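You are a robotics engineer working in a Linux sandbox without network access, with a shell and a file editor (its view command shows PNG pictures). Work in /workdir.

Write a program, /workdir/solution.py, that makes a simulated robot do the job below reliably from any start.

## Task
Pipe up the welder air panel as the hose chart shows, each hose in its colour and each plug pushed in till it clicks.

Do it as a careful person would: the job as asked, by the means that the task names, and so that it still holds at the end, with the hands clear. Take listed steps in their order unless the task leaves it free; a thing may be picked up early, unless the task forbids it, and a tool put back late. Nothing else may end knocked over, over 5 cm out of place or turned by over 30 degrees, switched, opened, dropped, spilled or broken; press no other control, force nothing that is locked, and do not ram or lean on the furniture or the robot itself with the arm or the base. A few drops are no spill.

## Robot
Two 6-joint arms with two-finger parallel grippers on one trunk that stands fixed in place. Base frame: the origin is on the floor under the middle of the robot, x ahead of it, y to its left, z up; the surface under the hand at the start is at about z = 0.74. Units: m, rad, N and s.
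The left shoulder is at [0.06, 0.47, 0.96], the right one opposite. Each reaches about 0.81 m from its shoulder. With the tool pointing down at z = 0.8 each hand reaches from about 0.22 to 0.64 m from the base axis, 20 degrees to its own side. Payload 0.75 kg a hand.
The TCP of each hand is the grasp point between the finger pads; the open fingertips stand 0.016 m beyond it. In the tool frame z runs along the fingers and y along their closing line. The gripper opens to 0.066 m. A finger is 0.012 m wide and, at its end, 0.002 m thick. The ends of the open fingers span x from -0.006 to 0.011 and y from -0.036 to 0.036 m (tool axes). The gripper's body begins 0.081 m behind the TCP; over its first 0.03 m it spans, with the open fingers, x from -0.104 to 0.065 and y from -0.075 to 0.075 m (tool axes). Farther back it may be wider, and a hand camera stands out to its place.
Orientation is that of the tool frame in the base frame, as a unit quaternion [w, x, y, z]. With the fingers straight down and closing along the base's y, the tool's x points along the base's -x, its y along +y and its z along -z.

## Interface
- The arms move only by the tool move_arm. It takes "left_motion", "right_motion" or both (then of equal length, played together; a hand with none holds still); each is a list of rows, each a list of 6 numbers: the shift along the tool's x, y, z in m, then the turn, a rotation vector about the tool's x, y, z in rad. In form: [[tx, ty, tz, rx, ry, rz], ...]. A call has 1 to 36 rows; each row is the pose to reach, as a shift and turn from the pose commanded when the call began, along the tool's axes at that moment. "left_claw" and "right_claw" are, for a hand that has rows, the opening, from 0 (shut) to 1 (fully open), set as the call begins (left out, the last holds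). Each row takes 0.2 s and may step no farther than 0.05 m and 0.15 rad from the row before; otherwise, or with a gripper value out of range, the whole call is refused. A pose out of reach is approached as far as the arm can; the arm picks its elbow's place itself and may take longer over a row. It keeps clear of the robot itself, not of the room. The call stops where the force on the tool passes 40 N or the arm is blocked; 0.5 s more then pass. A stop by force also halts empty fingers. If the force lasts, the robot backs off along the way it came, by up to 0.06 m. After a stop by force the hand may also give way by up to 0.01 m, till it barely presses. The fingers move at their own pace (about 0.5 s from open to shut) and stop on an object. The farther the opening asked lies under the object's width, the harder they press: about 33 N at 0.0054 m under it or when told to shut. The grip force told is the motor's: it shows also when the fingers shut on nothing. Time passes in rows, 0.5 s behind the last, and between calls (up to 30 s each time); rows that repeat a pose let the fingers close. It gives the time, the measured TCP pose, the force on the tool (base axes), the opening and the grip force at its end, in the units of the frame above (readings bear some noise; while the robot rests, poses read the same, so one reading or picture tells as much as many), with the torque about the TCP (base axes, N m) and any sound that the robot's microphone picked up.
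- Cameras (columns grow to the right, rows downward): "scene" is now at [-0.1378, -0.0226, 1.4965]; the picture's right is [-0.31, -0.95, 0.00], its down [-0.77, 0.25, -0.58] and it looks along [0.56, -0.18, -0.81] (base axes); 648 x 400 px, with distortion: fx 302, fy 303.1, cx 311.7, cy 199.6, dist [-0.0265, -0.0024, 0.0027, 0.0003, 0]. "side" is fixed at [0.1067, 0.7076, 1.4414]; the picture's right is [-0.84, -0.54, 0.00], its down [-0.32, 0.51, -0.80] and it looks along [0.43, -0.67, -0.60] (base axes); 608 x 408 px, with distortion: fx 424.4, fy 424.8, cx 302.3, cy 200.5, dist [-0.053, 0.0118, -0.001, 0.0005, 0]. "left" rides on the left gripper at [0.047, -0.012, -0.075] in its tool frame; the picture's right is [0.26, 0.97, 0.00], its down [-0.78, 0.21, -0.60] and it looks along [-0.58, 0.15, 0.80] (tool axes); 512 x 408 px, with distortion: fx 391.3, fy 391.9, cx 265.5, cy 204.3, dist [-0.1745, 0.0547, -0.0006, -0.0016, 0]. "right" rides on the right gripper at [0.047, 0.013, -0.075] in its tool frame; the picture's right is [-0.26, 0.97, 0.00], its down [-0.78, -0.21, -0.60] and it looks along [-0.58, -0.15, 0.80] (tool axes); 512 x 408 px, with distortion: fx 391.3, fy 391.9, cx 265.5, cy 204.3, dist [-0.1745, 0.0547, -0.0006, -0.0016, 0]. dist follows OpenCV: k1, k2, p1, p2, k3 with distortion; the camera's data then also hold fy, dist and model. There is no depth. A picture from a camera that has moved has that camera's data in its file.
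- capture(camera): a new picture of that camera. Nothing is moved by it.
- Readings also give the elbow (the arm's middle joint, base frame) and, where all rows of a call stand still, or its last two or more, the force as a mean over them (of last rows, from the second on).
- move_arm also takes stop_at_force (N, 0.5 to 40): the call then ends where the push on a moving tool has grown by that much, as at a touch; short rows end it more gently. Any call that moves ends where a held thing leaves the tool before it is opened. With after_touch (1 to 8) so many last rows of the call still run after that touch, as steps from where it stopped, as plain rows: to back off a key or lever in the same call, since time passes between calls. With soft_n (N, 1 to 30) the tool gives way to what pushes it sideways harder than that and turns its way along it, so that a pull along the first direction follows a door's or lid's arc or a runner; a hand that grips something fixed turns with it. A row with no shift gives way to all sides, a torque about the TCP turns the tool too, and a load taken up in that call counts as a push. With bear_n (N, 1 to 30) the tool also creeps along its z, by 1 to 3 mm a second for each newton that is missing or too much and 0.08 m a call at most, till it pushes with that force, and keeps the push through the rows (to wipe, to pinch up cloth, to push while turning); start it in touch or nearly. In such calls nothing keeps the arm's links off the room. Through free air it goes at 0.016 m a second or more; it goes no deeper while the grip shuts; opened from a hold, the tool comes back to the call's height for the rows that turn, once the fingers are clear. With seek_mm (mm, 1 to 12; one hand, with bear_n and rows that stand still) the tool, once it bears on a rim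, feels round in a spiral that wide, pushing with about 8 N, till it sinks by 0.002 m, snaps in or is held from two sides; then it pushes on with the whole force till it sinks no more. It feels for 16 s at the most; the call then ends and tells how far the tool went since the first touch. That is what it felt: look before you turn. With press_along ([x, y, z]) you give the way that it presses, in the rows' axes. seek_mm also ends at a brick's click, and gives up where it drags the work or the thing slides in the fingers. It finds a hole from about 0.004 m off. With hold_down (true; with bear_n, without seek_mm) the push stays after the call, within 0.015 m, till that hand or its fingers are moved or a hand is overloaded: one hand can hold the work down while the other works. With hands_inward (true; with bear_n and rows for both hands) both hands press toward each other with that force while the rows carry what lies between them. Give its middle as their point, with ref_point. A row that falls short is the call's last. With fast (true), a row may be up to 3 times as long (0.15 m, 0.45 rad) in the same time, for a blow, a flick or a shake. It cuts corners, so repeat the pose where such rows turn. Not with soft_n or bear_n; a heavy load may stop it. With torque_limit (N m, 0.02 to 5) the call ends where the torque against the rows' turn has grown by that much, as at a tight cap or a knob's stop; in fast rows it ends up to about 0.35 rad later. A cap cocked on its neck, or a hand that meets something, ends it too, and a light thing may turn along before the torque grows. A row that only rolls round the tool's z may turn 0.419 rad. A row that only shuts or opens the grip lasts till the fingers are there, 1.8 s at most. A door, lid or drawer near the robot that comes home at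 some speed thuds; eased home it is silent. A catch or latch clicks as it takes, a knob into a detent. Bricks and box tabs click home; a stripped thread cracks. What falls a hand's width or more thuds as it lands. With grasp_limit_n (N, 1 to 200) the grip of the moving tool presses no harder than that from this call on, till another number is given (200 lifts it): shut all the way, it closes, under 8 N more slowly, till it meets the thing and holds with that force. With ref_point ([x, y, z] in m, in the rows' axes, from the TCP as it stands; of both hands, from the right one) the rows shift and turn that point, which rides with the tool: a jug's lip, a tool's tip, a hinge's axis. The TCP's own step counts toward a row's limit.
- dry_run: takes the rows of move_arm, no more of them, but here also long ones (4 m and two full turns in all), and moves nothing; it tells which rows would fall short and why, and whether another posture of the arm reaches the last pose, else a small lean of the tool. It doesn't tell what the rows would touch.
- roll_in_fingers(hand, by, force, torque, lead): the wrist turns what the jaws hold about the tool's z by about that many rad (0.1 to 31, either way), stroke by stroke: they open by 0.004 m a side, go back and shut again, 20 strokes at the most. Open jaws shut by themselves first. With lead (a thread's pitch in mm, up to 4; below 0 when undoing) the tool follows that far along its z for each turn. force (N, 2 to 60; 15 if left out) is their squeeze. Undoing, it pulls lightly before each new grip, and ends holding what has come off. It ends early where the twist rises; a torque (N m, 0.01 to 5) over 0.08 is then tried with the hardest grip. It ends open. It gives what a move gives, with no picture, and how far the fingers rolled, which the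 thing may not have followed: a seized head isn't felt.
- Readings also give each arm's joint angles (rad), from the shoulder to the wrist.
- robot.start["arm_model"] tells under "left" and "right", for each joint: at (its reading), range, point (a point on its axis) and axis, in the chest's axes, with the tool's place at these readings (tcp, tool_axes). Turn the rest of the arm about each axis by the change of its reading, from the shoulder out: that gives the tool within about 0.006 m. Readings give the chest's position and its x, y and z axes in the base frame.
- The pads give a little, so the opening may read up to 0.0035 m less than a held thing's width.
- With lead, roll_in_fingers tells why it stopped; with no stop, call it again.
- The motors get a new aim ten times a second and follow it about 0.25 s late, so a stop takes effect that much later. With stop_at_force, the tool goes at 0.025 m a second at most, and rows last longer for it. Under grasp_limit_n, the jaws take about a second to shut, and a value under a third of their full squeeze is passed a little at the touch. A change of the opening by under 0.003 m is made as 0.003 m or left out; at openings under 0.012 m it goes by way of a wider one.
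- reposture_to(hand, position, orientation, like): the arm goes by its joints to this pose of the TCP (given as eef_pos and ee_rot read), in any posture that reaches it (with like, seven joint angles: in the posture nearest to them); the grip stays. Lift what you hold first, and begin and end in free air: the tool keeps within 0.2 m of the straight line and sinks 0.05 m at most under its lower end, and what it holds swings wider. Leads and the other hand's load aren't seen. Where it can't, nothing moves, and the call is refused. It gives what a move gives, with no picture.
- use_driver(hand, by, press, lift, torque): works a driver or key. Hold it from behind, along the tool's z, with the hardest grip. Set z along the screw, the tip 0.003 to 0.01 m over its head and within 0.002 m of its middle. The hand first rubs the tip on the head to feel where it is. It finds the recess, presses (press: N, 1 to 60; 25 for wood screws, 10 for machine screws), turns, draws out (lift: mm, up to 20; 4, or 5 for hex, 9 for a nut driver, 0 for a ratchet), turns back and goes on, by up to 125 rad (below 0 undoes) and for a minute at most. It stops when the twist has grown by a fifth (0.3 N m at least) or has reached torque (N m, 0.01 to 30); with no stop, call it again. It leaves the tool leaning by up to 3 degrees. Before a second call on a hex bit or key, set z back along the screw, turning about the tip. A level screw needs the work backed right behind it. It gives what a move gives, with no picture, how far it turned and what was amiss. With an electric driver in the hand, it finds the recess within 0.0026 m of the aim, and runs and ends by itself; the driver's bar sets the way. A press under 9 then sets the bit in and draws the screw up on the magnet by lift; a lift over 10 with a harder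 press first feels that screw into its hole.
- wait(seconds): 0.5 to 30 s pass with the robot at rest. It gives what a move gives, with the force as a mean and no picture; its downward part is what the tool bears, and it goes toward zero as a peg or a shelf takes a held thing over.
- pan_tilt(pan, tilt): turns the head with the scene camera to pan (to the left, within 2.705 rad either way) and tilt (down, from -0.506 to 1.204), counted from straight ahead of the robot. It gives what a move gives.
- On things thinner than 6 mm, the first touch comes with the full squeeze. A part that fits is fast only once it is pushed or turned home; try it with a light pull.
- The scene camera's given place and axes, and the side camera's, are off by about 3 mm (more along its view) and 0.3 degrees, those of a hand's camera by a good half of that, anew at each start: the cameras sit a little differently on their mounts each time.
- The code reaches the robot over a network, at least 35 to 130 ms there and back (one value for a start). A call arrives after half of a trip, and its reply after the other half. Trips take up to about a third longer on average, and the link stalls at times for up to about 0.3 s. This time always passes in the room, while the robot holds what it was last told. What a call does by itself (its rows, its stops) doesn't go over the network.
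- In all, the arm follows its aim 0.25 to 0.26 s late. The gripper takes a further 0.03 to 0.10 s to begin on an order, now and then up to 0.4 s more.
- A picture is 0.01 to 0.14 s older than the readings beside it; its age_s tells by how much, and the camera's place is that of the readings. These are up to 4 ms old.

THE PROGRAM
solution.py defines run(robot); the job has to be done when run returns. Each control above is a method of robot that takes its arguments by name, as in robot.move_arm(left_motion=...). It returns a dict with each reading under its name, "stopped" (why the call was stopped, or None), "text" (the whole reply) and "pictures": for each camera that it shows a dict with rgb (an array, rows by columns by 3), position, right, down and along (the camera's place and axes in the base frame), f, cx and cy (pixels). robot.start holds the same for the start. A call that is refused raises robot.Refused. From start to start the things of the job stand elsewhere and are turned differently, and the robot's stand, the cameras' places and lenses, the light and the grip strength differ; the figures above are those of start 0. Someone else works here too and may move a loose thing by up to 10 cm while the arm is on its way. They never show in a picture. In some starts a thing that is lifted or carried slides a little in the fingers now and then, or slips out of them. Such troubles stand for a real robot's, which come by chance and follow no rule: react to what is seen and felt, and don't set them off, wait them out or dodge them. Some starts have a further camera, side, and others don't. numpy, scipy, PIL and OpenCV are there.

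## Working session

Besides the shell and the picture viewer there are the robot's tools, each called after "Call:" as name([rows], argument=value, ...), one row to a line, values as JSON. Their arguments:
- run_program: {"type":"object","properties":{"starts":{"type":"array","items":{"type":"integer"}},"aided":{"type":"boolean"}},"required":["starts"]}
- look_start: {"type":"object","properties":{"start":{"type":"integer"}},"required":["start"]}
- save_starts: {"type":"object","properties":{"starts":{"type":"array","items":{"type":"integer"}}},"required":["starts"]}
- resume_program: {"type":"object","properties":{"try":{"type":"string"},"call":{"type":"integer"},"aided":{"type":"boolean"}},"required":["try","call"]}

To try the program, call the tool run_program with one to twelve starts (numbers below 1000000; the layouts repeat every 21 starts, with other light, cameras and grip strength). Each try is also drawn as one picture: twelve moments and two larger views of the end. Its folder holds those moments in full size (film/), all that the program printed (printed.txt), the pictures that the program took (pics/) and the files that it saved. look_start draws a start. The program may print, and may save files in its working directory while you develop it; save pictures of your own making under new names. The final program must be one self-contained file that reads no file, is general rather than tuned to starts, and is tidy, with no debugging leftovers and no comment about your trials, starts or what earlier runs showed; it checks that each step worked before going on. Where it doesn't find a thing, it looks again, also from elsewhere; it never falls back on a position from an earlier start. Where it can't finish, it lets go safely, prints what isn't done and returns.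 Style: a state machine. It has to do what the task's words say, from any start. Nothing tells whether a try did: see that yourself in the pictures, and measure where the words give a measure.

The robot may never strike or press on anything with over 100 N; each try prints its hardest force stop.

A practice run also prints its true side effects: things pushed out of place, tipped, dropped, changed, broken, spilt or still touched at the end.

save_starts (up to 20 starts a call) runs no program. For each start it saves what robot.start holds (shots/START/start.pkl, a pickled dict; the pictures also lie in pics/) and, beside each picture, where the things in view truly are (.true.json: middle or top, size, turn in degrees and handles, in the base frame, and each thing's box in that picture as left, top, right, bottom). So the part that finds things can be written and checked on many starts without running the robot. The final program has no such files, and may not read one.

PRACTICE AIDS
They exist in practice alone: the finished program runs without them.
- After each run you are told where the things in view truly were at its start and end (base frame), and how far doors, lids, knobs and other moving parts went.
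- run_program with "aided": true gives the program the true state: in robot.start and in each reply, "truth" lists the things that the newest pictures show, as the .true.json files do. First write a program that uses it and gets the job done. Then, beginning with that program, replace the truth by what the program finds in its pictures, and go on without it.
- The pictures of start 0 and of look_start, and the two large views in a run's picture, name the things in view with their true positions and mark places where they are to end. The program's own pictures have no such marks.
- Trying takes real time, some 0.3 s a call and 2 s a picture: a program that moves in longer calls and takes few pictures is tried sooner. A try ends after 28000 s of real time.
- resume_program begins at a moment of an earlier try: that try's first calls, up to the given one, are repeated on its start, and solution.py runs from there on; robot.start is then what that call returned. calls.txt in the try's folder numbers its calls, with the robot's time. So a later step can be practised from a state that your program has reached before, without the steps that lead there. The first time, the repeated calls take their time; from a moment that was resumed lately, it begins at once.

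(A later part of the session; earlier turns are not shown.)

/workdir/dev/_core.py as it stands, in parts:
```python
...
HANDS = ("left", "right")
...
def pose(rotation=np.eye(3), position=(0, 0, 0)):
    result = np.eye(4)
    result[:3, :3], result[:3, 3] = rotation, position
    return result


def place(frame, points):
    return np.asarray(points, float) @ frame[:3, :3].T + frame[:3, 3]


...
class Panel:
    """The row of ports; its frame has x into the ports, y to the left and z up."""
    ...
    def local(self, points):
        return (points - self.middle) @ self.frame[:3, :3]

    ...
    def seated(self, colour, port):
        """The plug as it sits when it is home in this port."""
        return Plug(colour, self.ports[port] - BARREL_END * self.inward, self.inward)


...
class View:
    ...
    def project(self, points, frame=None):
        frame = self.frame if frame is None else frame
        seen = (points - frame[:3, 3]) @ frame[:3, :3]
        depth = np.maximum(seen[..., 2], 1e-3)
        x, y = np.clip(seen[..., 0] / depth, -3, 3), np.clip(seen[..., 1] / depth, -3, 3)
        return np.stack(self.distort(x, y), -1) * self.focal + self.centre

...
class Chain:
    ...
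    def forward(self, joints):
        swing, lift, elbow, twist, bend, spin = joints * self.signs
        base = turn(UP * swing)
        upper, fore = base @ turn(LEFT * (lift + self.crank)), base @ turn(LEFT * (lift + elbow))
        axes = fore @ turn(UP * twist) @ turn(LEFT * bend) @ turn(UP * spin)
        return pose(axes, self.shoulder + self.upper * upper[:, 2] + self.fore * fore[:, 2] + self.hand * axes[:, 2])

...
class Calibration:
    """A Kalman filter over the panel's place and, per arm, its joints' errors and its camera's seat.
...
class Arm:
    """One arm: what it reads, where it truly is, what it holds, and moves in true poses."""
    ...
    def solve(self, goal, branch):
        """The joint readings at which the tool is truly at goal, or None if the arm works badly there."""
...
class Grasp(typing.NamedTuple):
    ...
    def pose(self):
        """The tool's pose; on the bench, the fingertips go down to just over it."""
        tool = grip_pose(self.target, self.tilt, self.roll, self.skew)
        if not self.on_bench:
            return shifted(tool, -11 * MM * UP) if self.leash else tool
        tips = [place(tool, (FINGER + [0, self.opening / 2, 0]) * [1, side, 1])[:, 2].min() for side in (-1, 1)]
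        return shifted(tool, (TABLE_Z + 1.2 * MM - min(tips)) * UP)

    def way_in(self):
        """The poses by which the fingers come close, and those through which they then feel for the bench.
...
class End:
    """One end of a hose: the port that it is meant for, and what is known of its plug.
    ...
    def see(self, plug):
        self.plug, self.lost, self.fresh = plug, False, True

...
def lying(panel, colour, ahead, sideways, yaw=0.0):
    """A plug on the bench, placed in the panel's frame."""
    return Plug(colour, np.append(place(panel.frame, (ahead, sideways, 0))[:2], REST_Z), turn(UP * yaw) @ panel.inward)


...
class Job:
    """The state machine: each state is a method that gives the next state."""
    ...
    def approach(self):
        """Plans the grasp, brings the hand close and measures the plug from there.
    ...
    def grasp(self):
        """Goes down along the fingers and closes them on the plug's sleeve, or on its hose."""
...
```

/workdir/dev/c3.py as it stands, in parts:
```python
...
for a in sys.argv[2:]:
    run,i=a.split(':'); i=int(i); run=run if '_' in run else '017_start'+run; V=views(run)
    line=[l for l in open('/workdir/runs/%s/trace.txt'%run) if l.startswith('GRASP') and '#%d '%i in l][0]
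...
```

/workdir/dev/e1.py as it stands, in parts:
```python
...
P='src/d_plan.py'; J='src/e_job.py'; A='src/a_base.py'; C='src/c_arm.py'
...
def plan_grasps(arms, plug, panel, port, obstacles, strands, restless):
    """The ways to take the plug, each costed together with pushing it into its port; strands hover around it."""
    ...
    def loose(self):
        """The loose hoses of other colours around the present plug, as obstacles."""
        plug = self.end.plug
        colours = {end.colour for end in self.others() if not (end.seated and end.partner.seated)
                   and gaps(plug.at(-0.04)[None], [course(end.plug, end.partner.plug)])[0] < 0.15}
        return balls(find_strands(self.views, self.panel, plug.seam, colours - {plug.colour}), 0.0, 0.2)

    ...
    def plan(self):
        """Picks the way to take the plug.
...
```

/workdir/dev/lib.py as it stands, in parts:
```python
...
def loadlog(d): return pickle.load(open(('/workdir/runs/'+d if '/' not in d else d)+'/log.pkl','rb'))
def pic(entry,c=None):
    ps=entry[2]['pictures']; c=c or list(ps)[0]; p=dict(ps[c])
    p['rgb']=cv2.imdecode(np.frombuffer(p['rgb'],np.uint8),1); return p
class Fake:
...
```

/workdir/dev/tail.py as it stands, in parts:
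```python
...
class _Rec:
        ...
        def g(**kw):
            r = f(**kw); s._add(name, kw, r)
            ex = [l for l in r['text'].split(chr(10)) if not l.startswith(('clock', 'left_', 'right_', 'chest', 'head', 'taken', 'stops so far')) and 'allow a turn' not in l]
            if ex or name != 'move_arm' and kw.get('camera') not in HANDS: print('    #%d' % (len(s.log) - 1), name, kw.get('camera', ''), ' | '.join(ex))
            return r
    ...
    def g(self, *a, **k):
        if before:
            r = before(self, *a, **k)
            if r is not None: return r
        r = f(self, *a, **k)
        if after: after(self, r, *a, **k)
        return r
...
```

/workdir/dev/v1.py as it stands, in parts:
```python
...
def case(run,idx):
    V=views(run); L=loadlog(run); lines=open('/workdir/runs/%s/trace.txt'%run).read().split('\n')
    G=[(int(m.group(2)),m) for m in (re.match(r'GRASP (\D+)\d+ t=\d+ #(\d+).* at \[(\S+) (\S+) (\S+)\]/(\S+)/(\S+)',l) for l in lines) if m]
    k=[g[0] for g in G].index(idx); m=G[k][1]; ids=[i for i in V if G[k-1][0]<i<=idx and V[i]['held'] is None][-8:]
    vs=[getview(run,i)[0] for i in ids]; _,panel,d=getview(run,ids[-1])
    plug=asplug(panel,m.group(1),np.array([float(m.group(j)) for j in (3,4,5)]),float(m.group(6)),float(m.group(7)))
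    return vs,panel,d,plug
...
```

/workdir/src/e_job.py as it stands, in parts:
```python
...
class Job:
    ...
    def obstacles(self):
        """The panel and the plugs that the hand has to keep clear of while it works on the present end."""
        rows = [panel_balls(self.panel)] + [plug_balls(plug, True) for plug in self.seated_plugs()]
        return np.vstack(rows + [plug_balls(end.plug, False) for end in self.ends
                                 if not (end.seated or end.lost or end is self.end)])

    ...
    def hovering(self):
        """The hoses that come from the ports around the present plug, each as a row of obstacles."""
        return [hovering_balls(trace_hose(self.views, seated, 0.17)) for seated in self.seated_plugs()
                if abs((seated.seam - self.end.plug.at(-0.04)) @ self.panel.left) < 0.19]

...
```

```bash
cd /workdir; cat dev/v1.py; sed -n 278,298p src/d_plan.py; cat src/b_plug.py
```

```text
from lib import *
# v1.py run:idx  -> traces of the target's hose and of the seated hoses near it, from the views before that grasp
import re
def case(run,idx):
    V=views(run); L=loadlog(run); lines=open('/workdir/runs/%s/trace.txt'%run).read().split('\n')
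    G=[(int(m.group(2)),m) for m in (re.match(r'GRASP (\D+)\d+ t=\d+ #(\d+).* at \[(\S+) (\S+) (\S+)\]/(\S+)/(\S+)',l) for l in lines) if m]
    k=[g[0] for g in G].index(idx); m=G[k][1]; ids=[i for i in V if G[k-1][0]<i<=idx and V[i]['held'] is None][-8:]
    vs=[getview(run,i)[0] for i in ids]; _,panel,d=getview(run,ids[-1])
    plug=asplug(panel,m.group(1),np.array([float(m.group(j)) for j in (3,4,5)]),float(m.group(6)),float(m.group(7)))
    return vs,panel,d,plug
if __name__=='__main__':
  rows=[]
  for a in sys.argv[1:]:
    run,i=a.split(':'); run='014_start'+run if '_' not in run else run; vs,panel,d,plug=case(run,int(i)); t=time.time()
    T=[trace_hose(vs[:-1],plug,0.15)]+[trace_hose(vs[:-1],panel.seated(c,p),0.17) for c,p in d['seated'] if abs(panel.ports[p][1]-plug.seam[1])<0.17]
    print(a,len(vs),'%.1fs'%(time.time()-t),[(int(1000*(x[[8,16,-1],2]-TABLE_Z)[0]),int(1000*(x[16,2]-TABLE_Z)),int(1000*(x[-1,2]-TABLE_Z)),round(x[:,4].mean(),2)) for x in T])
    ims=[]
    for v in (vs[:-1][-2:] if len(vs)>2 else vs):
        im=(np.clip(v.rgb[...,::-1]*1.25,0,1)**0.8*255).astype(np.uint8).copy()
        for k,x in enumerate(T):
            for u in v.project(x[:,:3]): cv2.circle(im,tuple(np.round(u).astype(int).tolist()),2,(255,0,255) if k==0 else (255,255,0),-1)
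        cv2.putText(im,a,(5,400),0,0.6,(0,255,255),2); ims.append(im[:,:])
    rows.append(np.hstack(ims))
  while len(rows)%2: rows.append(rows[0]*0)
  cv2.imwrite('/workdir/pics/a.png',cv2.resize(np.vstack([np.hstack(rows[k:k+2]) for k in range(0,len(rows),2)]),None,fx=0.9,fy=0.9,interpolation=cv2.INTER_AREA))
    """
    plug, (back, lane, _) = held.moved(arm.tool), panel.local(goal.seam)
    side = np.sign((landing.seam - goal.seam) @ panel.left)
    spots = [Plug(plug.colour, plug.seam - (panel.local(plug.seam)[0] + 0.1) * panel.inward, plug.axis)]
    spots += [lying(panel, plug.colour, back + ahead, lane + side * aside)
              for ahead, aside in ((0.07, 0.08), (0.08, 0.08), (0.06, 0.05), (0.03, 0.005), (0, 0))]
    tools = [holding(held, spot, lift) for spot, lift in zip(spots, (RELAY_LIFT, RELAY_LIFT, 0.175, 0.125, 0.065, 5 * MM))]
    return [shifted(arm.tool, 0.04 * UP)] + [raised(arm, tool, tool[2, 3], 1) for tool in tools[:3]] + tools[3:]


# ---------------------------------------------------------------- planning the order

# The lanes in which a hose may be laid out of the way, how far from the panel its plugs then lie,
# how far behind the boot it is held for that, and how high it is lifted.
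LANES, LANE_DISTANCE, RELAY_LEASH, RELAY_LIFT = np.arange(-0.5, 0.51, 0.04), 0.14, 0.08, 0.27
# How far from its seated plug a hose is taken to haul the other plug into view, and how high it is lifted.
HAUL_LEASH, HAUL_LIFT = 0.22, 0.13


class End:
    """One end of a hose: the port that it is meant for, and what is known of its plug.
# ---------------------------------------------------------------- the plugs

def probe_table():
    """Points on and beside a plug as (along, lean, spread, sideways, part).

    A point lies at along + lean * c + spread * |c| on the axis, c being the cotangent of the
    angle between the axis and the line of sight.
    """
    rows = []
    for side in (-6, -3, 0, 3, 6):
        height = np.sqrt(64 - side ** 2)
        rows += [(-17.5 * (1 - f), height * f, -height * (1 - f), side, 0) for f in (0.1, 0.37, 0.63, 0.9)]
        rows += [(along, height, 0, side, 1) for along in (2, 5.5, 9)]
    for sign in (-1, 1):
        rows += [(along, 0, 0, 10 * sign, 2) for along in (-16, -11, -6, -1)]
        rows += [(along, 0, -3, 7.3 * sign, 3) for along in (-20.5, -24)]
        rows += [(along, 0, -3, 1.2 * sign, 4) for along in (-22, -26, -30)]
    rows = np.array(rows)
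    return rows[:, :4].T * MM, rows[:, 4] == np.arange(5)[:, None]


PROBES, PROBE_PARTS = probe_table()

# A plug's radius along its axis, its rims as (along, radius, way out, kind, degrees between points),
# and the stations at which its flanks are sought.
PROFILE = MM * np.array([[-34, -26.1, -26, -18.1, -18, -17, 11.5, 12, 12.1, 20, 22, 25, 27, 28],
                         [3, 3, 3.6, 5, 7, 8, 8, 7.6, 2.8, 2.8, 3.2, 3.1, 2.2, 0]])
RIMS = ((0, 8, 1, "seam", 9), (-17.4, 7.7, -1, "coloured", 10), (11.8, 7.8, 1, "steel", 12),
        (-18, 5.05, 1, "crease", 18), (-26, 3.5, 1, "crease", 24))
FLANKS = np.array([-30, -27.5, -24.5, -22, -19.5, -15, -12.5, -10, -7.5, -5, -2.5, 2, 4.5, 7, 9.5, 15, 22.5])


def plug_score(view, colour, seams, axes):
    """For each pose, how well the picture shows a plug there: 1 is a perfect match."""
    sight = unit(seams - view.eye)
    cosine = np.clip((sight * axes).sum(-1, keepdims=True), -0.95, 0.95)
    cot = cosine / np.sqrt(1 - cosine ** 2)
    along = PROBES[0] + PROBES[1] * cot + PROBES[2] * np.abs(cot)
    sideways = unit(np.cross(sight, axes))
    pixels = view.project(seams[:, None] + along[..., None] * axes[:, None] + PROBES[3][:, None] * sideways[:, None])
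    seen = view.visible(pixels).astype(np.float32)
    values = sample(view.colour(colour), pixels)
    if colour == "black":
        sleeve = np.maximum(np.median(values[:, PROBE_PARTS[0]], axis=1, keepdims=True), 0.68)
        values = np.clip((values - sleeve + 0.22) / 0.18, 0, 1)
    unseen = np.array([0.4, 0.6, 0.2, 0.2, 0.7], np.float32)
    share = ((values * seen) @ PROBE_PARTS.T + ((1 - seen) @ PROBE_PARTS.T) * unseen) / PROBE_PARTS.sum(1)
    return share @ [1.0, -0.6, -0.6, -0.25, 0.3] - 0.3


def climb(view, colour, build, values, spans, rounds=4):
    """Searches the parameters of build(values) -> (seams, axes) for the best plug_score."""
    draws = np.random.default_rng(0).uniform(-1, 1, (rounds, 300, len(values)))
    draws[:, 0] = 0
    for k in range(rounds):
        trials = values + draws[k] * spans * 0.55 ** k
        scores = plug_score(view, colour, *build(trials))
        values = trials[scores.argmax()]
    seams, axes = build(values[None])
    return Plug(colour, seams[0], axes[0], scores.max())


def pierces(starts, ways, sign):
    """Whether rays in a plug's own axes meet its body, ahead of their starts (sign 1) or behind (-1)."""
    steps = sign * np.arange(1, 50) * MM
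    points = starts[:, None] + steps[:, None] * ways[:, None]
    radii = np.interp(points[..., 0], *PROFILE, left=0, right=0)
    return (np.hypot(points[..., 1], points[..., 2]) < radii - 0.15 * MM).any(1)


def outline(plug, eye):
    """The edges of a plug that the eye sees.

    Gives points in the plug's own axes, the way across the edge at each, and whether its colour ends there.
    """
    eye = (eye - plug.seam) @ upright(plug.axis)
    forward, near = np.array([1.0, 0, 0]), unit(eye * [0, 1, 1])
    sideways = np.cross(forward, near)
    rows = []
    for along, radius, way, kind, step in RIMS:
        angles = np.radians(np.arange(-180, 180, step))[:, None]
        radial = np.cos(angles) * near + np.sin(angles) * sideways
        points = MM * (along * forward + radius * radial)
        across = unit(np.cross(np.cross(forward, radial), points - eye))
        across *= way * np.sign(across[:, :1])
        rows += [(point, out, kind) for point, out in zip(points, across) if abs(out[0]) > 0.15]
    for along in FLANKS * MM:
        radius = np.interp(along, *PROFILE)
        cosine = min(radius / np.hypot(*eye[1:]), 1)
        for sign in (-1, 1):
            out = cosine * near + sign * np.sqrt(1 - cosine ** 2) * sideways
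            rows.append((along * forward + radius * out, out, "coloured" if along < 0 else "steel"))
    ball = (TIP - 3 * MM) * forward
    ahead = unit(np.cross(sideways, ball - eye))
    for angle in np.radians(np.arange(-75, 76, 15)):
        out = np.cos(angle) * ahead * np.sign(ahead[0]) + np.sin(angle) * sideways
        rows.append((ball + 3 * MM * out, out, "steel"))
    points, across, kinds = (np.array(column) for column in zip(*rows))
    beside = points + 0.5 * MM * across * np.isin(kinds, ("coloured", "steel"))[:, None]
    sight = unit(points - eye)
    free = ~pierces(beside, sight, 1) | np.isin(kinds, ("seam", "crease"))
    kept = free & ~pierces(beside, sight, -1)
    return points[kept], across[kept], np.isin(kinds[kept], ("coloured", "seam"))


def fit_plug(view, plug, axes, middle, slack, reaches=(2.5, 1.8, 1.2, 0.8)):
    """Fits a plug's outline to the picture's edges; its score tells the share of them that is found.

    The plug is expected at middle, pointing along the first of axes; slack tells how far off it may
    be along the three axes and in its turn about the second and third.
    """
    def build(values):
        return Plug(plug.colour, middle + axes @ values[:3], axes @ heading(values[4], values[3]))

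    local = axes.T @ plug.axis
    values = np.append(axes.T @ (plug.seam - middle), [np.arcsin(local[2]), np.arctan2(local[1], local[0])])
    pixel = np.linalg.norm(plug.seam - view.eye) / view.focal[0]
    for reach in reaches:
        now = build(values)
        body, across, coloured = outline(now, view.eye)
        frame = pose(upright(now.axis), now.seam)
        starts = view.project(place(frame, body))
        normals = unit(view.project(place(frame, body + MM * across)) - starts)
        span = reach * MM / pixel + 1
        steps = np.arange(-span - 2, span + 2.01, 0.5)
        pixels = starts[:, None] + steps[:, None] * normals[:, None]
        rgb = ndimage.gaussian_filter1d(sample(view.smooth, pixels), 1.4, axis=1, order=1)
        strength = np.linalg.norm(rgb, axis=2)
        share = sample(view.colour(plug.colour), pixels)
        drop = np.clip(np.roll(share, 4, 1) - np.roll(share, -4, 1), 0, 0.5) * 2
        strength[coloured] *= (0.1 + drop)[coloured]
        best = (strength * np.exp(-0.5 * (steps / span) ** 2))[:, 4:-4].argmax(1) + 4
        rows = np.arange(len(body))
        peak = strength[rows[:, None], best[:, None] + np.arange(-2, 3)] ** 2
        offsets = steps[best] + 0.5 * (peak @ np.arange(-2, 3)) / (peak.sum(1) + 1e-12)
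        seen = view.visible(starts) & view.visible(starts + 3 * normals)
        weights = seen * np.minimum(strength[rows, best] / np.where(coloured, 0.02, 0.012), 1)

        def misses(trial):
            moved = build(trial)
            spin = turn(np.cross(now.axis, moved.axis)) @ frame[:3, :3]
            return ((view.project(moved.seam + body @ spin.T) - starts) * normals).sum(1) - offsets

        slopes, first = jacobian(misses, values), values
        for _ in range(6):
            miss = slopes @ (values - first) - offsets
            trust = weights / (1 + (miss / (0.5 + 0.2 * reach * MM / pixel)) ** 2) ** 2
            pull = 1 / np.array(slack) ** 2 / (1 + (values / slack / 2) ** 2)
            values = values - np.linalg.solve((slopes.T * trust) @ slopes + np.diag(pull),
                                              slopes.T @ (trust * miss) + pull * values)
    plug = build(values)
    plug.score = np.sum(np.sqrt(weights) / (1 + (miss / (0.8 + 0.15 * MM / pixel)) ** 4)) / max(seen.sum(), 30)
    return plug


def fit_held(view, expected):
    """The plug between the fingers, in tool axes; expected is about where it should be."""
    guess, axes = expected.moved(view.tool), view.tool[:3, :3] @ expected.axes()
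    starts = [guess]
    for pitch in np.radians(np.arange(-27, 28, 9)):
        def build(trials):
            return guess.seam + trials @ axes.T, np.tile(axes @ heading(0, pitch), (len(trials), 1))

        starts.append(climb(view, expected.colour, build, np.zeros(3), [10 * MM, 3 * MM, 6 * MM]))
    for _ in range(3):
        fits = [fit_plug(view, start, axes, guess.seam, [5 * MM, 1.5 * MM, 3 * MM, 0.15, 0.02]) for start in starts]
        best = max(fits, key=lambda plug: plug.score - 0.15 * np.linalg.norm(plug.axis - guess.axis))
        if best.score > 0.76:
            break
        sight = unit(best.seam - view.eye)
        starts = [best] + [Plug(best.colour, best.seam + depth * MM * sight, turn(pitch * axes[:, 1]) @ best.axis)
                           for depth in (-8, -3, 3, 8) for pitch in (-0.1, 0, 0.1)]
    return best.moved(np.linalg.inv(view.tool))


def sleeve_spots(view, colour, panel):
    """Points over the bench that are well inside a patch of this colour, as the middle of a sleeve is."""
    inside = cv2.morphologyEx((view.colour(colour) > 0.5).astype(np.uint8), cv2.MORPH_CLOSE, np.ones((3, 3), np.uint8))
    depth = cv2.distanceTransform(inside, cv2.DIST_L2, 5) * view.open
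    grid = np.mgrid[-0.42:-0.005:4 * MM, -0.76:0.76:4 * MM, -PORT_HEIGHT:0].reshape(3, -1).T
    spots = place(panel.frame, grid + PLUG_RADIUS * UP)
    distances = np.linalg.norm(spots - view.eye, axis=1)
    thickness = sample(depth, view.project(spots)) * distances / view.focal[0]
    return spots[(thickness > 3.5 * MM) & (distances < 0.6)]


def fit_lying(view, plug):
    """Fits a plug that is expected to lie on the bench about here; its score is for edges and colours together."""
    middle = np.append(plug.seam[:2], REST_Z)
    plug = fit_plug(view, plug, upright(unit(plug.axis * [1, 1, 0])), middle, [0.02, 0.02, 1.5 * MM, 0.06, 0.3])
    plug.score = 0.65 * plug.score + 0.35 * plug_score(view, plug.colour, plug.seam[None], plug.axis[None])[0]
    return plug


def refit(view, plug):
    """The best fit close to a guess."""
    shifts = MM * np.array([(0, 0, 0), (-4, 0, 0), (4, 0, 0), (0, -3, 0), (0, 3, 0), (-3, 0, 4), (3, 0, 4)])
    fits = [fit_lying(view, plug.moved(pose(position=shift))) for shift in shifts @ upright(plug.axis).T]
    return max(fits, key=lambda fit: fit.score)


def guess_plugs(view, colour, panel):
    """Rough poses of plugs on the bench, from the patches of their colour."""
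    spots, yaws = sleeve_spots(view, colour, panel), np.radians(np.arange(0, 360, 15))
    if len(spots) == 0:
        return
    scores = np.array([plug_score(view, colour, spots - SLEEVE_END / 2 * axis, axis[None]) for axis in heading(yaws)])
    for _ in range(14):
        way, best = np.unravel_index(scores.argmax(), scores.shape)
        if scores[way, best] < 0.15:
            return
        ground, ray = spots[best], unit(spots[best] - view.eye)
        scores[np.ix_(np.cos(yaws - yaws[way]) > 0, np.linalg.norm(spots - ground, axis=1) < 13 * MM)] = 0

        def build(trials):
            axes = heading(trials[:, 3], trials[:, 4])
            middles = ground + np.outer(trials[:, 2] / ray[2], ray) + trials[:, :2] @ np.eye(3)[:2]
            return middles - SLEEVE_END / 2 * axes, axes

        for spans in ([4 * MM, 4 * MM, 0, 0.25, 0], [4 * MM, 4 * MM, 9 * MM, 0.25, 0.2]):
            yield climb(view, colour, build, np.array([0, 0, 0, yaws[way], 0]), spans)


def distinct(plugs, likeness):
    """The plugs, best first, without those that lie in the place of a better one and point at least this much alike."""
    kept = []
    for plug in sorted(plugs, key=lambda plug: -plug.score):
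        if all(np.linalg.norm(plug.at(-9 * MM) - other.at(-9 * MM)) > 13 * MM or plug.axis @ other.axis < likeness
               for other in kept):
            kept.append(plug)
    return kept


def find_plugs(view, colour, panel, hints=()):
    """The loose plugs of this colour that the picture shows, the surest first; hints are where some were before.

    A plug counts for more, the better a hose is seen to run from its boot.
    """
    plugs = [fit_lying(view, guess) for guess in guess_plugs(view, colour, panel) if guess.score > 0.25]
    plugs += [refit(view, hint) for hint in hints if view.visible(view.project(hint.seam))]
    plugs = distinct([plug for plug in plugs if plug.score > 0.42], 0.5)
    plugs = [refit(view, plug) if plug.score < 0.72 else plug for plug in plugs]
    for plug in plugs:
        strand = trace_hose([view], plug, 0.048)
        plug.score += np.clip(np.mean((strand[:, 4] - 0.45) * view.visible(view.project(strand[:, :3]))) / 2, -0.1, 0.08)
    return [plug for plug in distinct(plugs, -1) if plug.score > (0.6 if colour == "black" else 0.55)
            and panel.local(np.array([plug.at(TIP), plug.at(-0.04)]))[:, 0].max() < 14 * MM]


def find_in_port(view, colour, panel, port):
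    """The plug of this colour that sticks in a port, however deep, or None."""
    home, axes = panel.seated(colour, port), panel.frame[:3, :3]
    if not view.visible(view.project(home.seam)):
        return None

    def build(trials):
        return home.seam + trials @ axes.T, np.tile(home.axis, (len(trials), 1))

    guess = climb(view, colour, build, np.array([-4 * MM, 0, 0]), [9 * MM, 4 * MM, 2 * MM])
    plug = max((fit_plug(view, start, axes, home.seam, [0.01, 3 * MM, 1.5 * MM, 0.03, 0.03]) for start in (guess, home)),
               key=lambda fit: fit.score)
    depth, sideways, rise = (plug.seam - home.seam) @ axes
    plausible = -SEATED_DEPTH < depth < 4 * MM and np.hypot(sideways, rise) < 3.5 * MM
    tinted = colour == "black" or plug_score(view, colour, plug.seam[None], plug.axis[None])[0] > 0.25
    return plug if plausible and tinted and plug.score > 0.5 else None


def ridge(views, colour, points, yaws):
    """How well the pictures show a hose that runs through each of these points with its heading."""
    offsets = np.array([0, 1.5, -1.5, 6.5, -6.5])[:, None, None] * MM * heading(yaws + np.pi / 2)
    total, count = 0.0015, 0.01
    for view in views:
        pixels = view.project(points + offsets)
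        shades, seen = sample(view.colour(colour), pixels), view.visible(pixels[0])
        total, count = total + seen * (shades[:3].mean(0) - 0.4 * shades[3:].sum(0)), count + seen
    return total / count


def trace_hose(views, plug, length):
    """Follows the hose this far from a plug's boot, over the bench or sagging from a port.

    Gives a row for each step: the point, the heading toward the plug, and how well the hose shows there.
    """
    start, floor = plug.at(BOOT_END), TABLE_Z + HOSE_RADIUS
    rise = start[2] - floor
    reach, climbs = 0.2 if rise > 0.027 else 0.04, (0, -2, 2) if len(views) > 1 else (0,)
    bends, climbs = np.array(list(itertools.product((0, -0.06, 0.06, -0.14, 0.14, -0.24, 0.24, -0.36, 0.36), climbs))).T
    sags = np.diff(rise * np.maximum(1 - (np.arange(length / HOSE_STEP + 0.5) * HOSE_STEP / reach) ** 2, 0))
    paths, scores = np.array([[[*start, np.arctan2(plug.axis[1], plug.axis[0]), 1]]]), np.zeros(1)
    for sag, stiffness in zip(sags, np.interp(np.arange(len(sags)) * HOSE_STEP, (0.1, 0.14), (9, 2))):
        yaws = (paths[:, -1, 3, None] + bends).ravel()
        points = np.repeat(paths[:, -1, :3], len(bends), axis=0) - HOSE_STEP * heading(yaws)
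        points[:, 2] = np.maximum(points[:, 2] + sag + np.tile(climbs * MM, len(paths)), floor)
        shown = ridge(views, plug.colour, points, yaws)
        trials = (scores[:, None] - stiffness * bends ** 2 - 0.04 * climbs ** 2).ravel() + shown
        order = np.argsort(-trials)
        cells = np.round(np.column_stack([points[order] / [2 * MM, 2 * MM, 4 * MM], yaws[order] / 0.1]))
        kept = order[np.sort(np.unique(cells, axis=0, return_index=True)[1])[:300]]
        rows = np.column_stack([points, yaws, shown])[kept]
        paths, scores = np.concatenate([paths[kept // len(bends)], rows[:, None]], axis=1), trials[kept]
    return paths[0, 1:]


def find_strands(views, panel, centre, colours):
    """Spots low over the bench around centre at which all pictures that show them have a hose of one of these colours."""
    grid = np.mgrid[-0.14:0.06:4 * MM, -0.1:0.1:4 * MM, HOSE_RADIUS:0.018:5 * MM].reshape(3, -1).T
    spots = grid + np.append(centre[:2], TABLE_Z)
    shown, agreed = np.zeros(len(spots), bool), {colour: np.ones(len(spots), bool) for colour in colours}
    for view in views:
        pixels = view.project(spots)
        behind = view.eye + (spots - view.eye) * (view.eye[2] - TABLE_Z) / np.maximum(view.eye[2] - spots[:, 2:], MM)
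        seen = view.visible(pixels) & (panel.local(behind)[:, 0] < -8 * MM)
        shown |= seen
        tinted = np.max([view.colour(colour) for colour in COLOURS if colour != "black"], axis=0)
        shadows = ndimage.maximum_filter(tinted, int(14 * MM * view.focal[0] / np.linalg.norm(view.eye - centre)))
        for colour in colours:
            shade = view.colour(colour) - (0.06 + shadows if colour == "black" else 0)
            agreed[colour] &= ~seen | (sample(ndimage.maximum_filter(shade, 3), pixels) > 0.6)
    return spots[shown & (sum(agreed.values()) > 0)]
```

```bash
cd /workdir/dev; cat > v3.py <<'E'
from v1 import *
import _core
CH=[('blue',(0,3)),('red',(1,2)),('yellow',(4,7)),('black',(5,6)),('green',(8,10)),('yellow',(9,11)),('red',(12,15)),('blue',(13,14))]
def job(run,idx):
    vs,panel,d,plug=case(run,idx); L=loadlog(run); st=dict(L[0][2]); st['pictures']={h:pic(L[0],h) for h in HANDS}
    j=Job(Fake(st)); j.calibration=Calibration(d['panel']); j.calibration.state=d['state']
    for a in j.arms: a.calibration=j.calibration
    for c,ports in CH:
        a,b=(End(c,p,panel) for p in ports); a.partner,b.partner=b,a; j.ends+=[a,b]
    for e in j.ends:
        if (e.colour,e.port) in d['seated']: e.seated=True; e.lost=False; e.plug=panel.seated(e.colour,e.port)
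        elif (e.colour,e.port)==d['end']: j.end=e; e.see(plug); e.looks=3
        else: e.plug=lying(panel,e.colour,-0.14,0.65+0.002*e.port)
    j.views=vs[:-1][-6:]; return j,vs[-1]
if __name__=='__main__':
  ims=[]
  for a in sys.argv[1:]:
    lost=a.endswith('L'); run,i=a.rstrip('L').split(':'); j,near=job(run if '_' in run else '017_start'+run,int(i)); t=time.time(); vs=j.views
    j.end.lost=lost
    Arm.travel=Arm.jump=lambda *a,**k:None; j.look=lambda: near; j.note=lambda *a:None
    try: print(j.plan(),end=' '); t=time.time()-t; j.approach()
    except Trouble as e: print(a,e); continue
    p=j.way; P=j.panel; y0=Panel.SIDEWAYS[j.end.partner.port]
    loc=lambda q:'%s/%.0f'%(np.round((P.local(q.seam)+[0,-y0,0.05])*1000),np.degrees(np.arctan2(q.axis[1],q.axis[0])))
    s='%s %.1fs B %s -> %s tilt %.2f skew %.1f open %.0f cost %.1f leash %.0f entry %s at %s'%(a,t,loc(j.end.plug),p.arm.hand[0],p.tilt,p.skew,p.opening*1000,p.cost,p.leash*1000,np.round(np.array(p.entry)*1000),loc(p.target))
    coming,touching=p.way_in()
    v=vs[-1]; im=(np.clip(v.rgb[...,::-1]*1.25,0,1)**0.8*255).astype(np.uint8).copy()
    for st in j.hovering():
        for u in v.project(st[:,:3]): cv2.circle(im,tuple(np.round(u).astype(int).tolist()),1,(255,255,0),-1)
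    for side in (-1,1):
        pts=np.array([place(g,[0.002,side*p.opening/2,0.017]) for g in (coming[1:] if p.entry else [])+touching[-1:]]); u=np.round(v.project(pts)).astype(np.int32)
        cv2.polylines(im,[u],False,(255,0,255),2); cv2.circle(im,tuple(u[-1].tolist()),4,(255,0,255),-1)
    im=im[::-1,::-1].copy(); cv2.putText(im,a+' c%.1f'%p.cost,(5,400),0,0.7,(0,255,255),2); ims.append(im)
    if p.leash:
        arm=j.arm; goal=p.pose(); arm.read=arm.chain.forward(arm.solve(goal,1)); arm.branch=1; arm.feel=arm.grip=lambda *a:None; arm.gap=0.005; st=j.grasp()
        got=[]; arm.move=lambda g,**k:got.extend(g); j.let_go=lambda:None; getattr(j,st.name.lower())()
        s+=' %s rest '%st.name+loc(j.end.plug)+' path '+' '.join(str(np.round((P.local(g[:3,3])+[0,-y0,0.05])*1000).astype(int)) for g in got)
    print(s)
  while len(ims)%4: ims.append(ims[0]*0)
  cv2.imwrite('/workdir/pics/a.png',cv2.resize(np.vstack([np.hstack(ims[k:k+4]) for k in range(0,len(ims),4)]),None,fx=0.85,fy=0.85,interpolation=cv2.INTER_AREA))
E
python v3.py 61:159 61:182 61:204 61:226 61:248 61:272 63:583 63:644 63:671 63:370 57:300 60:209 60:230 60:604 55:411 54:965 2>&1 | cut -c1-260
```

```text
State.APPROACH 61:159 2.7s B [-23.  24.   7.]/37 -> r tilt 0.25 skew 0.0 open 27 cost 1.4 leash 91 entry [] at [-96. -30.   8.]/37 SET_DOWN rest [-133. -170.    8.]/-64 path [-198 -107   49] [-198 -107   85] [-178  -81   85] [-178  -81   22]
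State.APPROACH 61:182 2.9s B [-30.  -8.   8.]/22 -> r tilt 0.85 skew 0.0 open 27 cost 9.7 leash 0 entry [50.  0.] at [-30.  -8.   8.]/22
State.APPROACH 61:204 2.8s B [-42.  17.   7.]/35 -> r tilt 0.25 skew 0.0 open 27 cost 0.9 leash 79 entry [] at [-106.  -29.    8.]/40 SET_DOWN rest [-130. -160.    8.]/-58 path [-189  -98   44] [-189  -98   85] [-176  -86   85] [-176  -86   22]
State.APPROACH 61:226 2.8s B [-45.  -1.   8.]/28 -> r tilt 0.85 skew 0.0 open 27 cost 12.2 leash 0 entry [50.  0.] at [-45.  -1.   8.]/28
State.APPROACH 61:248 2.9s B [-48.  14.   7.]/27 -> r tilt 0.25 skew 0.0 open 27 cost 1.0 leash 79 entry [] at [-118.  -23.    8.]/34 SET_DOWN rest [-130. -160.    8.]/-58 path [-207  -84   44] [-207  -84   85] [-176  -86   85] [-176  -86   22]
State.APPROACH 61:272 2.9s B [-46.  17.   8.]/35 -> r tilt 0.25 skew 0.0 open 27 cost 0.8 leash 73 entry [] at [-103.  -29.    8.]/45 SET_DOWN rest [-130. -160.    8.]/-58 path [-178 -106   44] [-178 -106   85] [-173  -91   85] [-173  -91   22]
State.APPROACH 63:583 4.1s B [-40.  67.   7.]/54 -> l tilt 0.25 skew 0.0 open 27 cost 4.6 leash 115 entry [] at [-113.  -22.   10.]/40 SET_DOWN rest [-117.  160.    8.]/59 path [-197  -90   44] [-197  -90   85] [-182   56   85] [-182   56   20]
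State.APPROACH 63:644 4.1s B [-42.  41.   8.]/33 -> l tilt 0.25 skew 0.0 open 27 cost 1.6 leash 91 entry [] at [-116.  -11.    8.]/40 SET_DOWN rest [-117.  160.    8.]/59 path [-216  -92   49] [-216  -92   85] [-169   76   85] [-169   76   22]
State.APPROACH 63:671 6.2s B [-74. -28.   8.]/-64 -> l tilt 0.35 skew 0.0 open 27 cost 11.6 leash 0 entry [ 32. -42.] at [-74. -28.   8.]/-64
State.APPROACH 63:370 3.2s B [-28. 126.   8.]/34 -> l tilt 0.65 skew -0.2 open 32 cost 16.6 leash 0 entry [] at [-28. 126.   8.]/34
State.APPROACH 57:300 5.5s B [-23.  29.   8.]/0 -> l tilt 0.65 skew 0.0 open 27 cost 5.4 leash 0 entry [50.  0.] at [-23.  29.   8.]/0
State.APPROACH 60:209 3.7s B [-21. -60.   8.]/-50 -> l tilt 0.25 skew 0.0 open 27 cost 3.4 leash 121 entry [] at [-111.   19.   12.]/-29 SET_DOWN rest [-133. -170.    8.]/-63 path [-196   67   42] [-196   67   85] [-191  -55   85] [-191  -55   19]
State.APPROACH 60:230 4.2s B [-40.  12.   8.]/19 -> r tilt 0.85 skew 0.0 open 21 cost 16.1 leash 0 entry [32. 42.] at [-40.  12.   8.]/19
State.APPROACH 60:604 4.1s B [-29. -61.   7.]/-49 -> l tilt 0.85 skew 0.2 open 32 cost 20.5 leash 0 entry [ 32. -42.] at [-29. -61.   7.]/-49
State.APPROACH 55:411 4.4s B [-53.  33.   7.]/31 -> r tilt 0.65 skew 0.0 open 27 cost 10.7 leash 0 entry [32. 42.] at [-53.  33.   7.]/31
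State.APPROACH 54:965 4.5s B [-26.   9.   8.]/-83 -> r tilt 0.25 skew 0.0 open 17 cost 26.5 leash 121 entry [] at [-95.  99.  28.]/-26 SET_DOWN rest [-150. -180.    8.]/-69 path [-156  128   45] [-156  128   85] [-197  -60   85] [-197  -60   13]
```

View /workdir/pics/a.png

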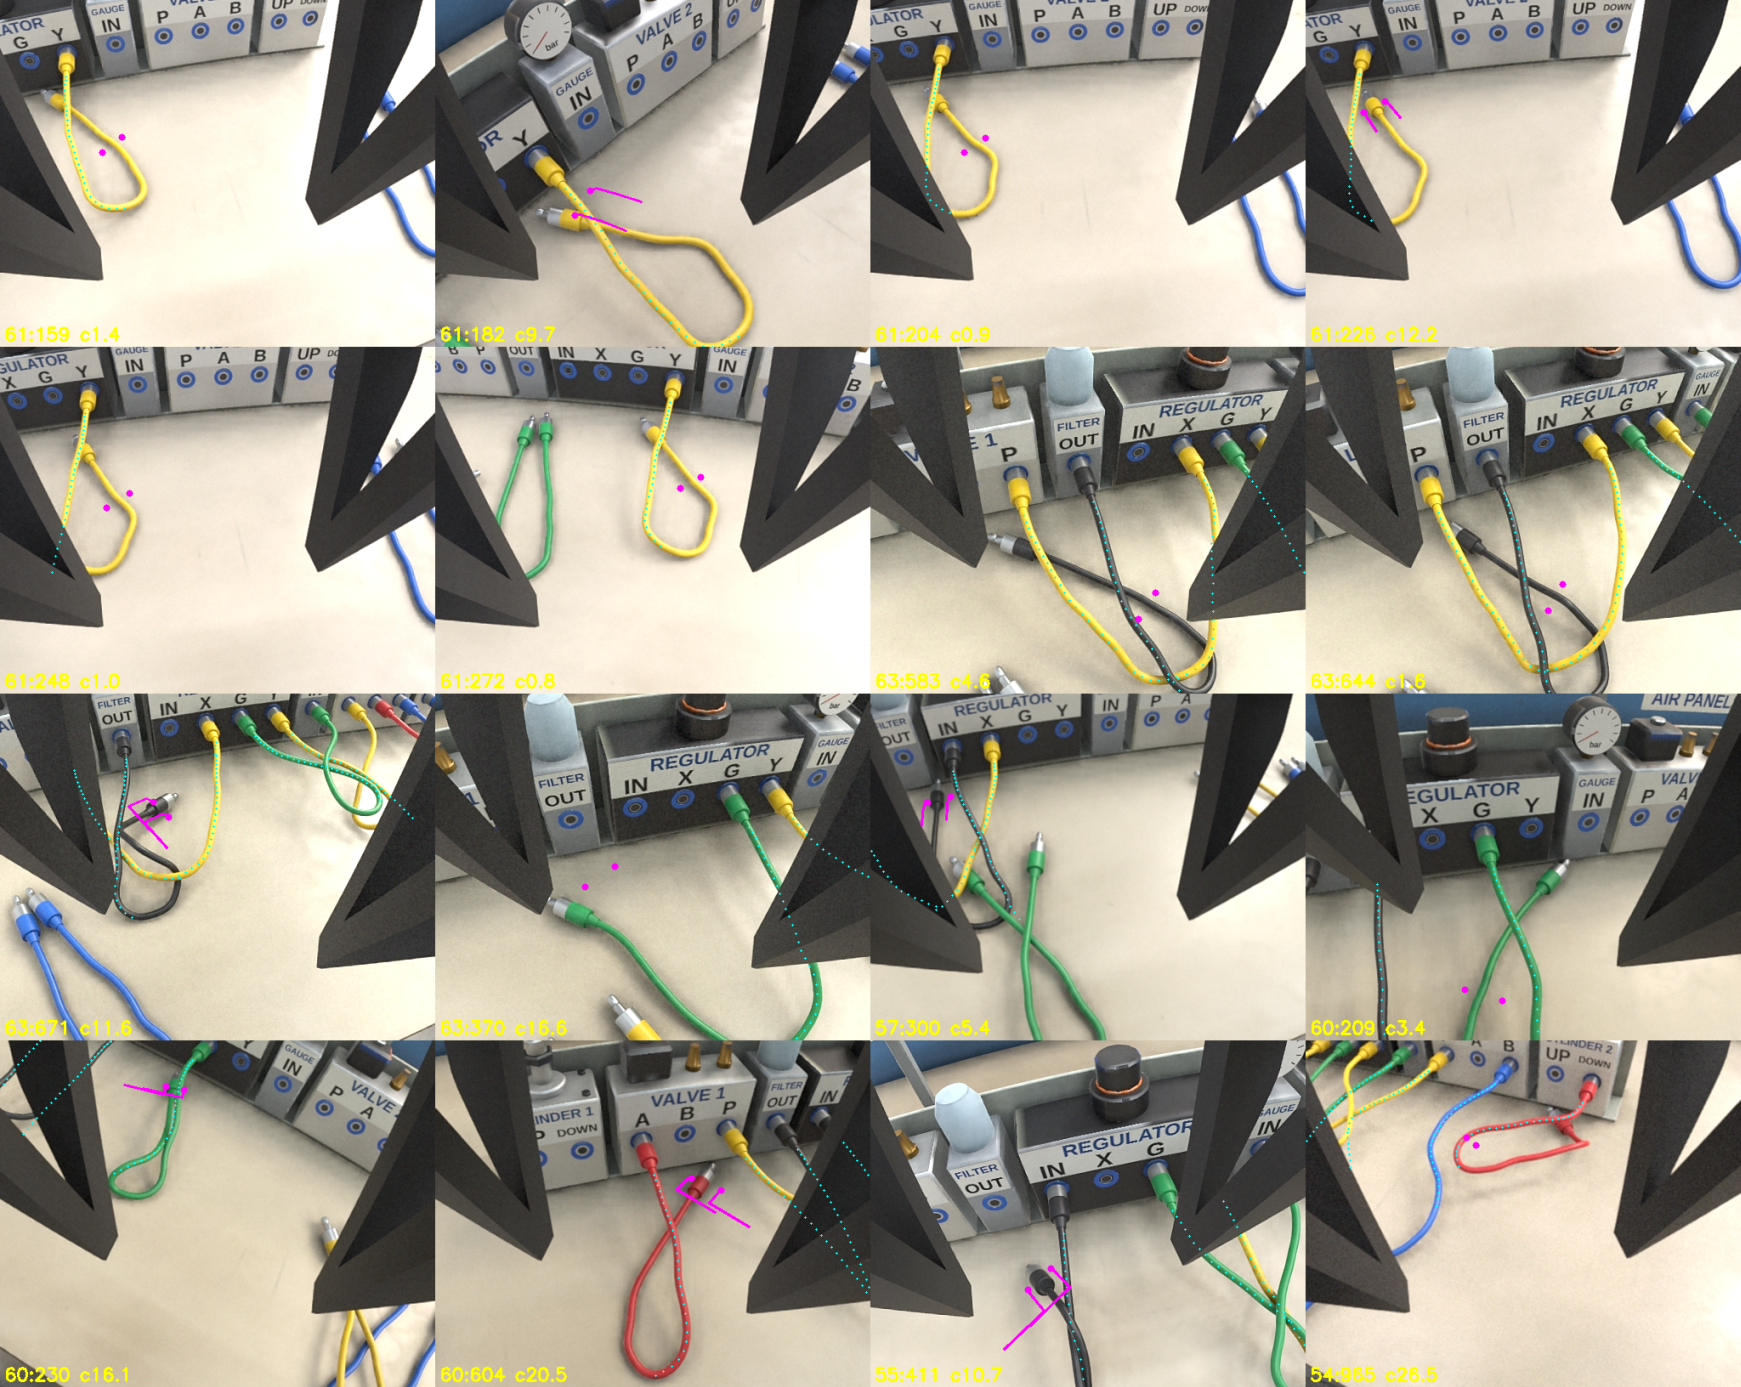

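```bash
cd /workdir/dev; cat > v4.py <<'E'
from v3 import *
for a in sys.argv[1:]:
    run,i=a.split(':'); j,near=job('017_start'+run,int(i)); end=j.end
    strands,obst=j.hovering(),np.vstack([j.obstacles(),j.loose()])
    G=plan_grasps(j.arms,end.plug,j.panel,end.port,obst,strands,False)
    for name,sel in (('direct',[g for g in G if not g.entry]),('plough',[g for g in G if g.entry])):
        if sel:
            p=min(sel,key=lambda g:g.cost); print(a,name,'%s tilt %.2f roll %.2f skew %.1f open %.0f cost %.1f'%(p.arm.hand[0],p.tilt,p.roll,p.skew,p.opening*1000,p.cost),np.array(p.entry)*1000)
E
python v4.py 61:159 61:204 61:248 61:272 63:583 63:644 60:209 54:965; python v3.py 61:159L 63:583L 60:604L 55:411L 2>&1 | cut -c1-260
```

```text
61:159 direct r tilt 0.85 roll 0.00 skew -0.2 open 32 cost 58.1 []
61:159 plough r tilt 0.85 roll -0.12 skew -0.4 open 31 cost 41.2 [32. 42.]
61:204 direct r tilt 0.65 roll -0.12 skew 0.0 open 27 cost 54.1 []
61:204 plough r tilt 0.65 roll -0.12 skew -0.2 open 26 cost 28.9 [32. 42.]
61:248 direct r tilt 0.85 roll -0.06 skew 0.0 open 27 cost 51.3 []
61:248 plough r tilt 0.65 roll -0.12 skew -0.2 open 26 cost 18.2 [32. 42.]
61:272 direct r tilt 0.65 roll -0.06 skew -0.2 open 32 cost 54.5 []
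61:272 plough r tilt 0.65 roll -0.06 skew -0.4 open 31 cost 27.5 [32. 42.]
63:583 direct l tilt 0.75 roll -0.12 skew 0.0 open 27 cost 54.6 []
63:583 plough l tilt 0.75 roll -0.12 skew -0.2 open 32 cost 77.5 [32. 22.]
63:644 direct l tilt 0.55 roll 0.12 skew -0.4 open 31 cost 44.7 []
63:644 plough l tilt 0.85 roll 0.06 skew 0.0 open 27 cost 70.4 [50.  0.]
60:209 direct r tilt 0.65 roll 0.12 skew 0.6 open 42 cost 24.2 []
60:209 plough r tilt 0.65 roll 0.12 skew 0.6 open 42 cost 22.9 [ 32. -42.]
54:965 direct l tilt 0.25 roll -0.12 skew 0.0 open 27 cost inf []
54:965 plough l tilt 0.25 roll -0.12 skew 0.0 open 27 cost inf [32. 22.]
State.APPROACH 61:159L 2.0s B [-23.  24.   7.]/37 -> r tilt 0.00 skew 0.0 open 27 cost 0.1 leash 229 entry [] at [-157.  -56.    8.]/-173 HAUL rest [-170. -220.    8.]/-100 path [-152  -55   58] [-131 -105  148] [-131 -105   22]
State.APPROACH 63:583L 3.2s B [-40.  67.   7.]/54 -> l tilt 0.00 skew 0.0 open 27 cost 1.9 leash 265 entry [] at [-129.  -35.    8.]/-137 HAUL rest [-170.  220.    8.]/101 path [-125  -31   58] [-131  105  148] [-131  105   22]
State.APPROACH 60:604L 3.1s B [-29. -61.   7.]/-49 -> l tilt 0.00 skew 0.0 open 27 cost 0.9 leash 205 entry [] at [-181.   46.   15.]/-158 HAUL rest [-170.  220.    8.]/100 path [-177   48   59] [-131  105  149] [-131  105   23]
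State.APPROACH 55:411L 3.5s B [-53.  33.   7.]/31 -> r tilt 0.00 skew 0.0 open 27 cost 0.6 leash 229 entry [] at [-199.   18.   12.]/-167 HAUL rest [-170. -220.    8.]/-100 path [-194   19   58] [-131 -105  148] [-131 -105   22]
```

```bash
cd /workdir; ./build.sh 24; grep -n "plan\b" src/e_job.py | head
```

```text
250:        """Picks the next end: that of a hose that is begun, else the first of the best plan."""
289:    def plan(self):
292:        The hose is taken instead to lay it elsewhere: by plan, or because its second plug is hard to take or to find.
```

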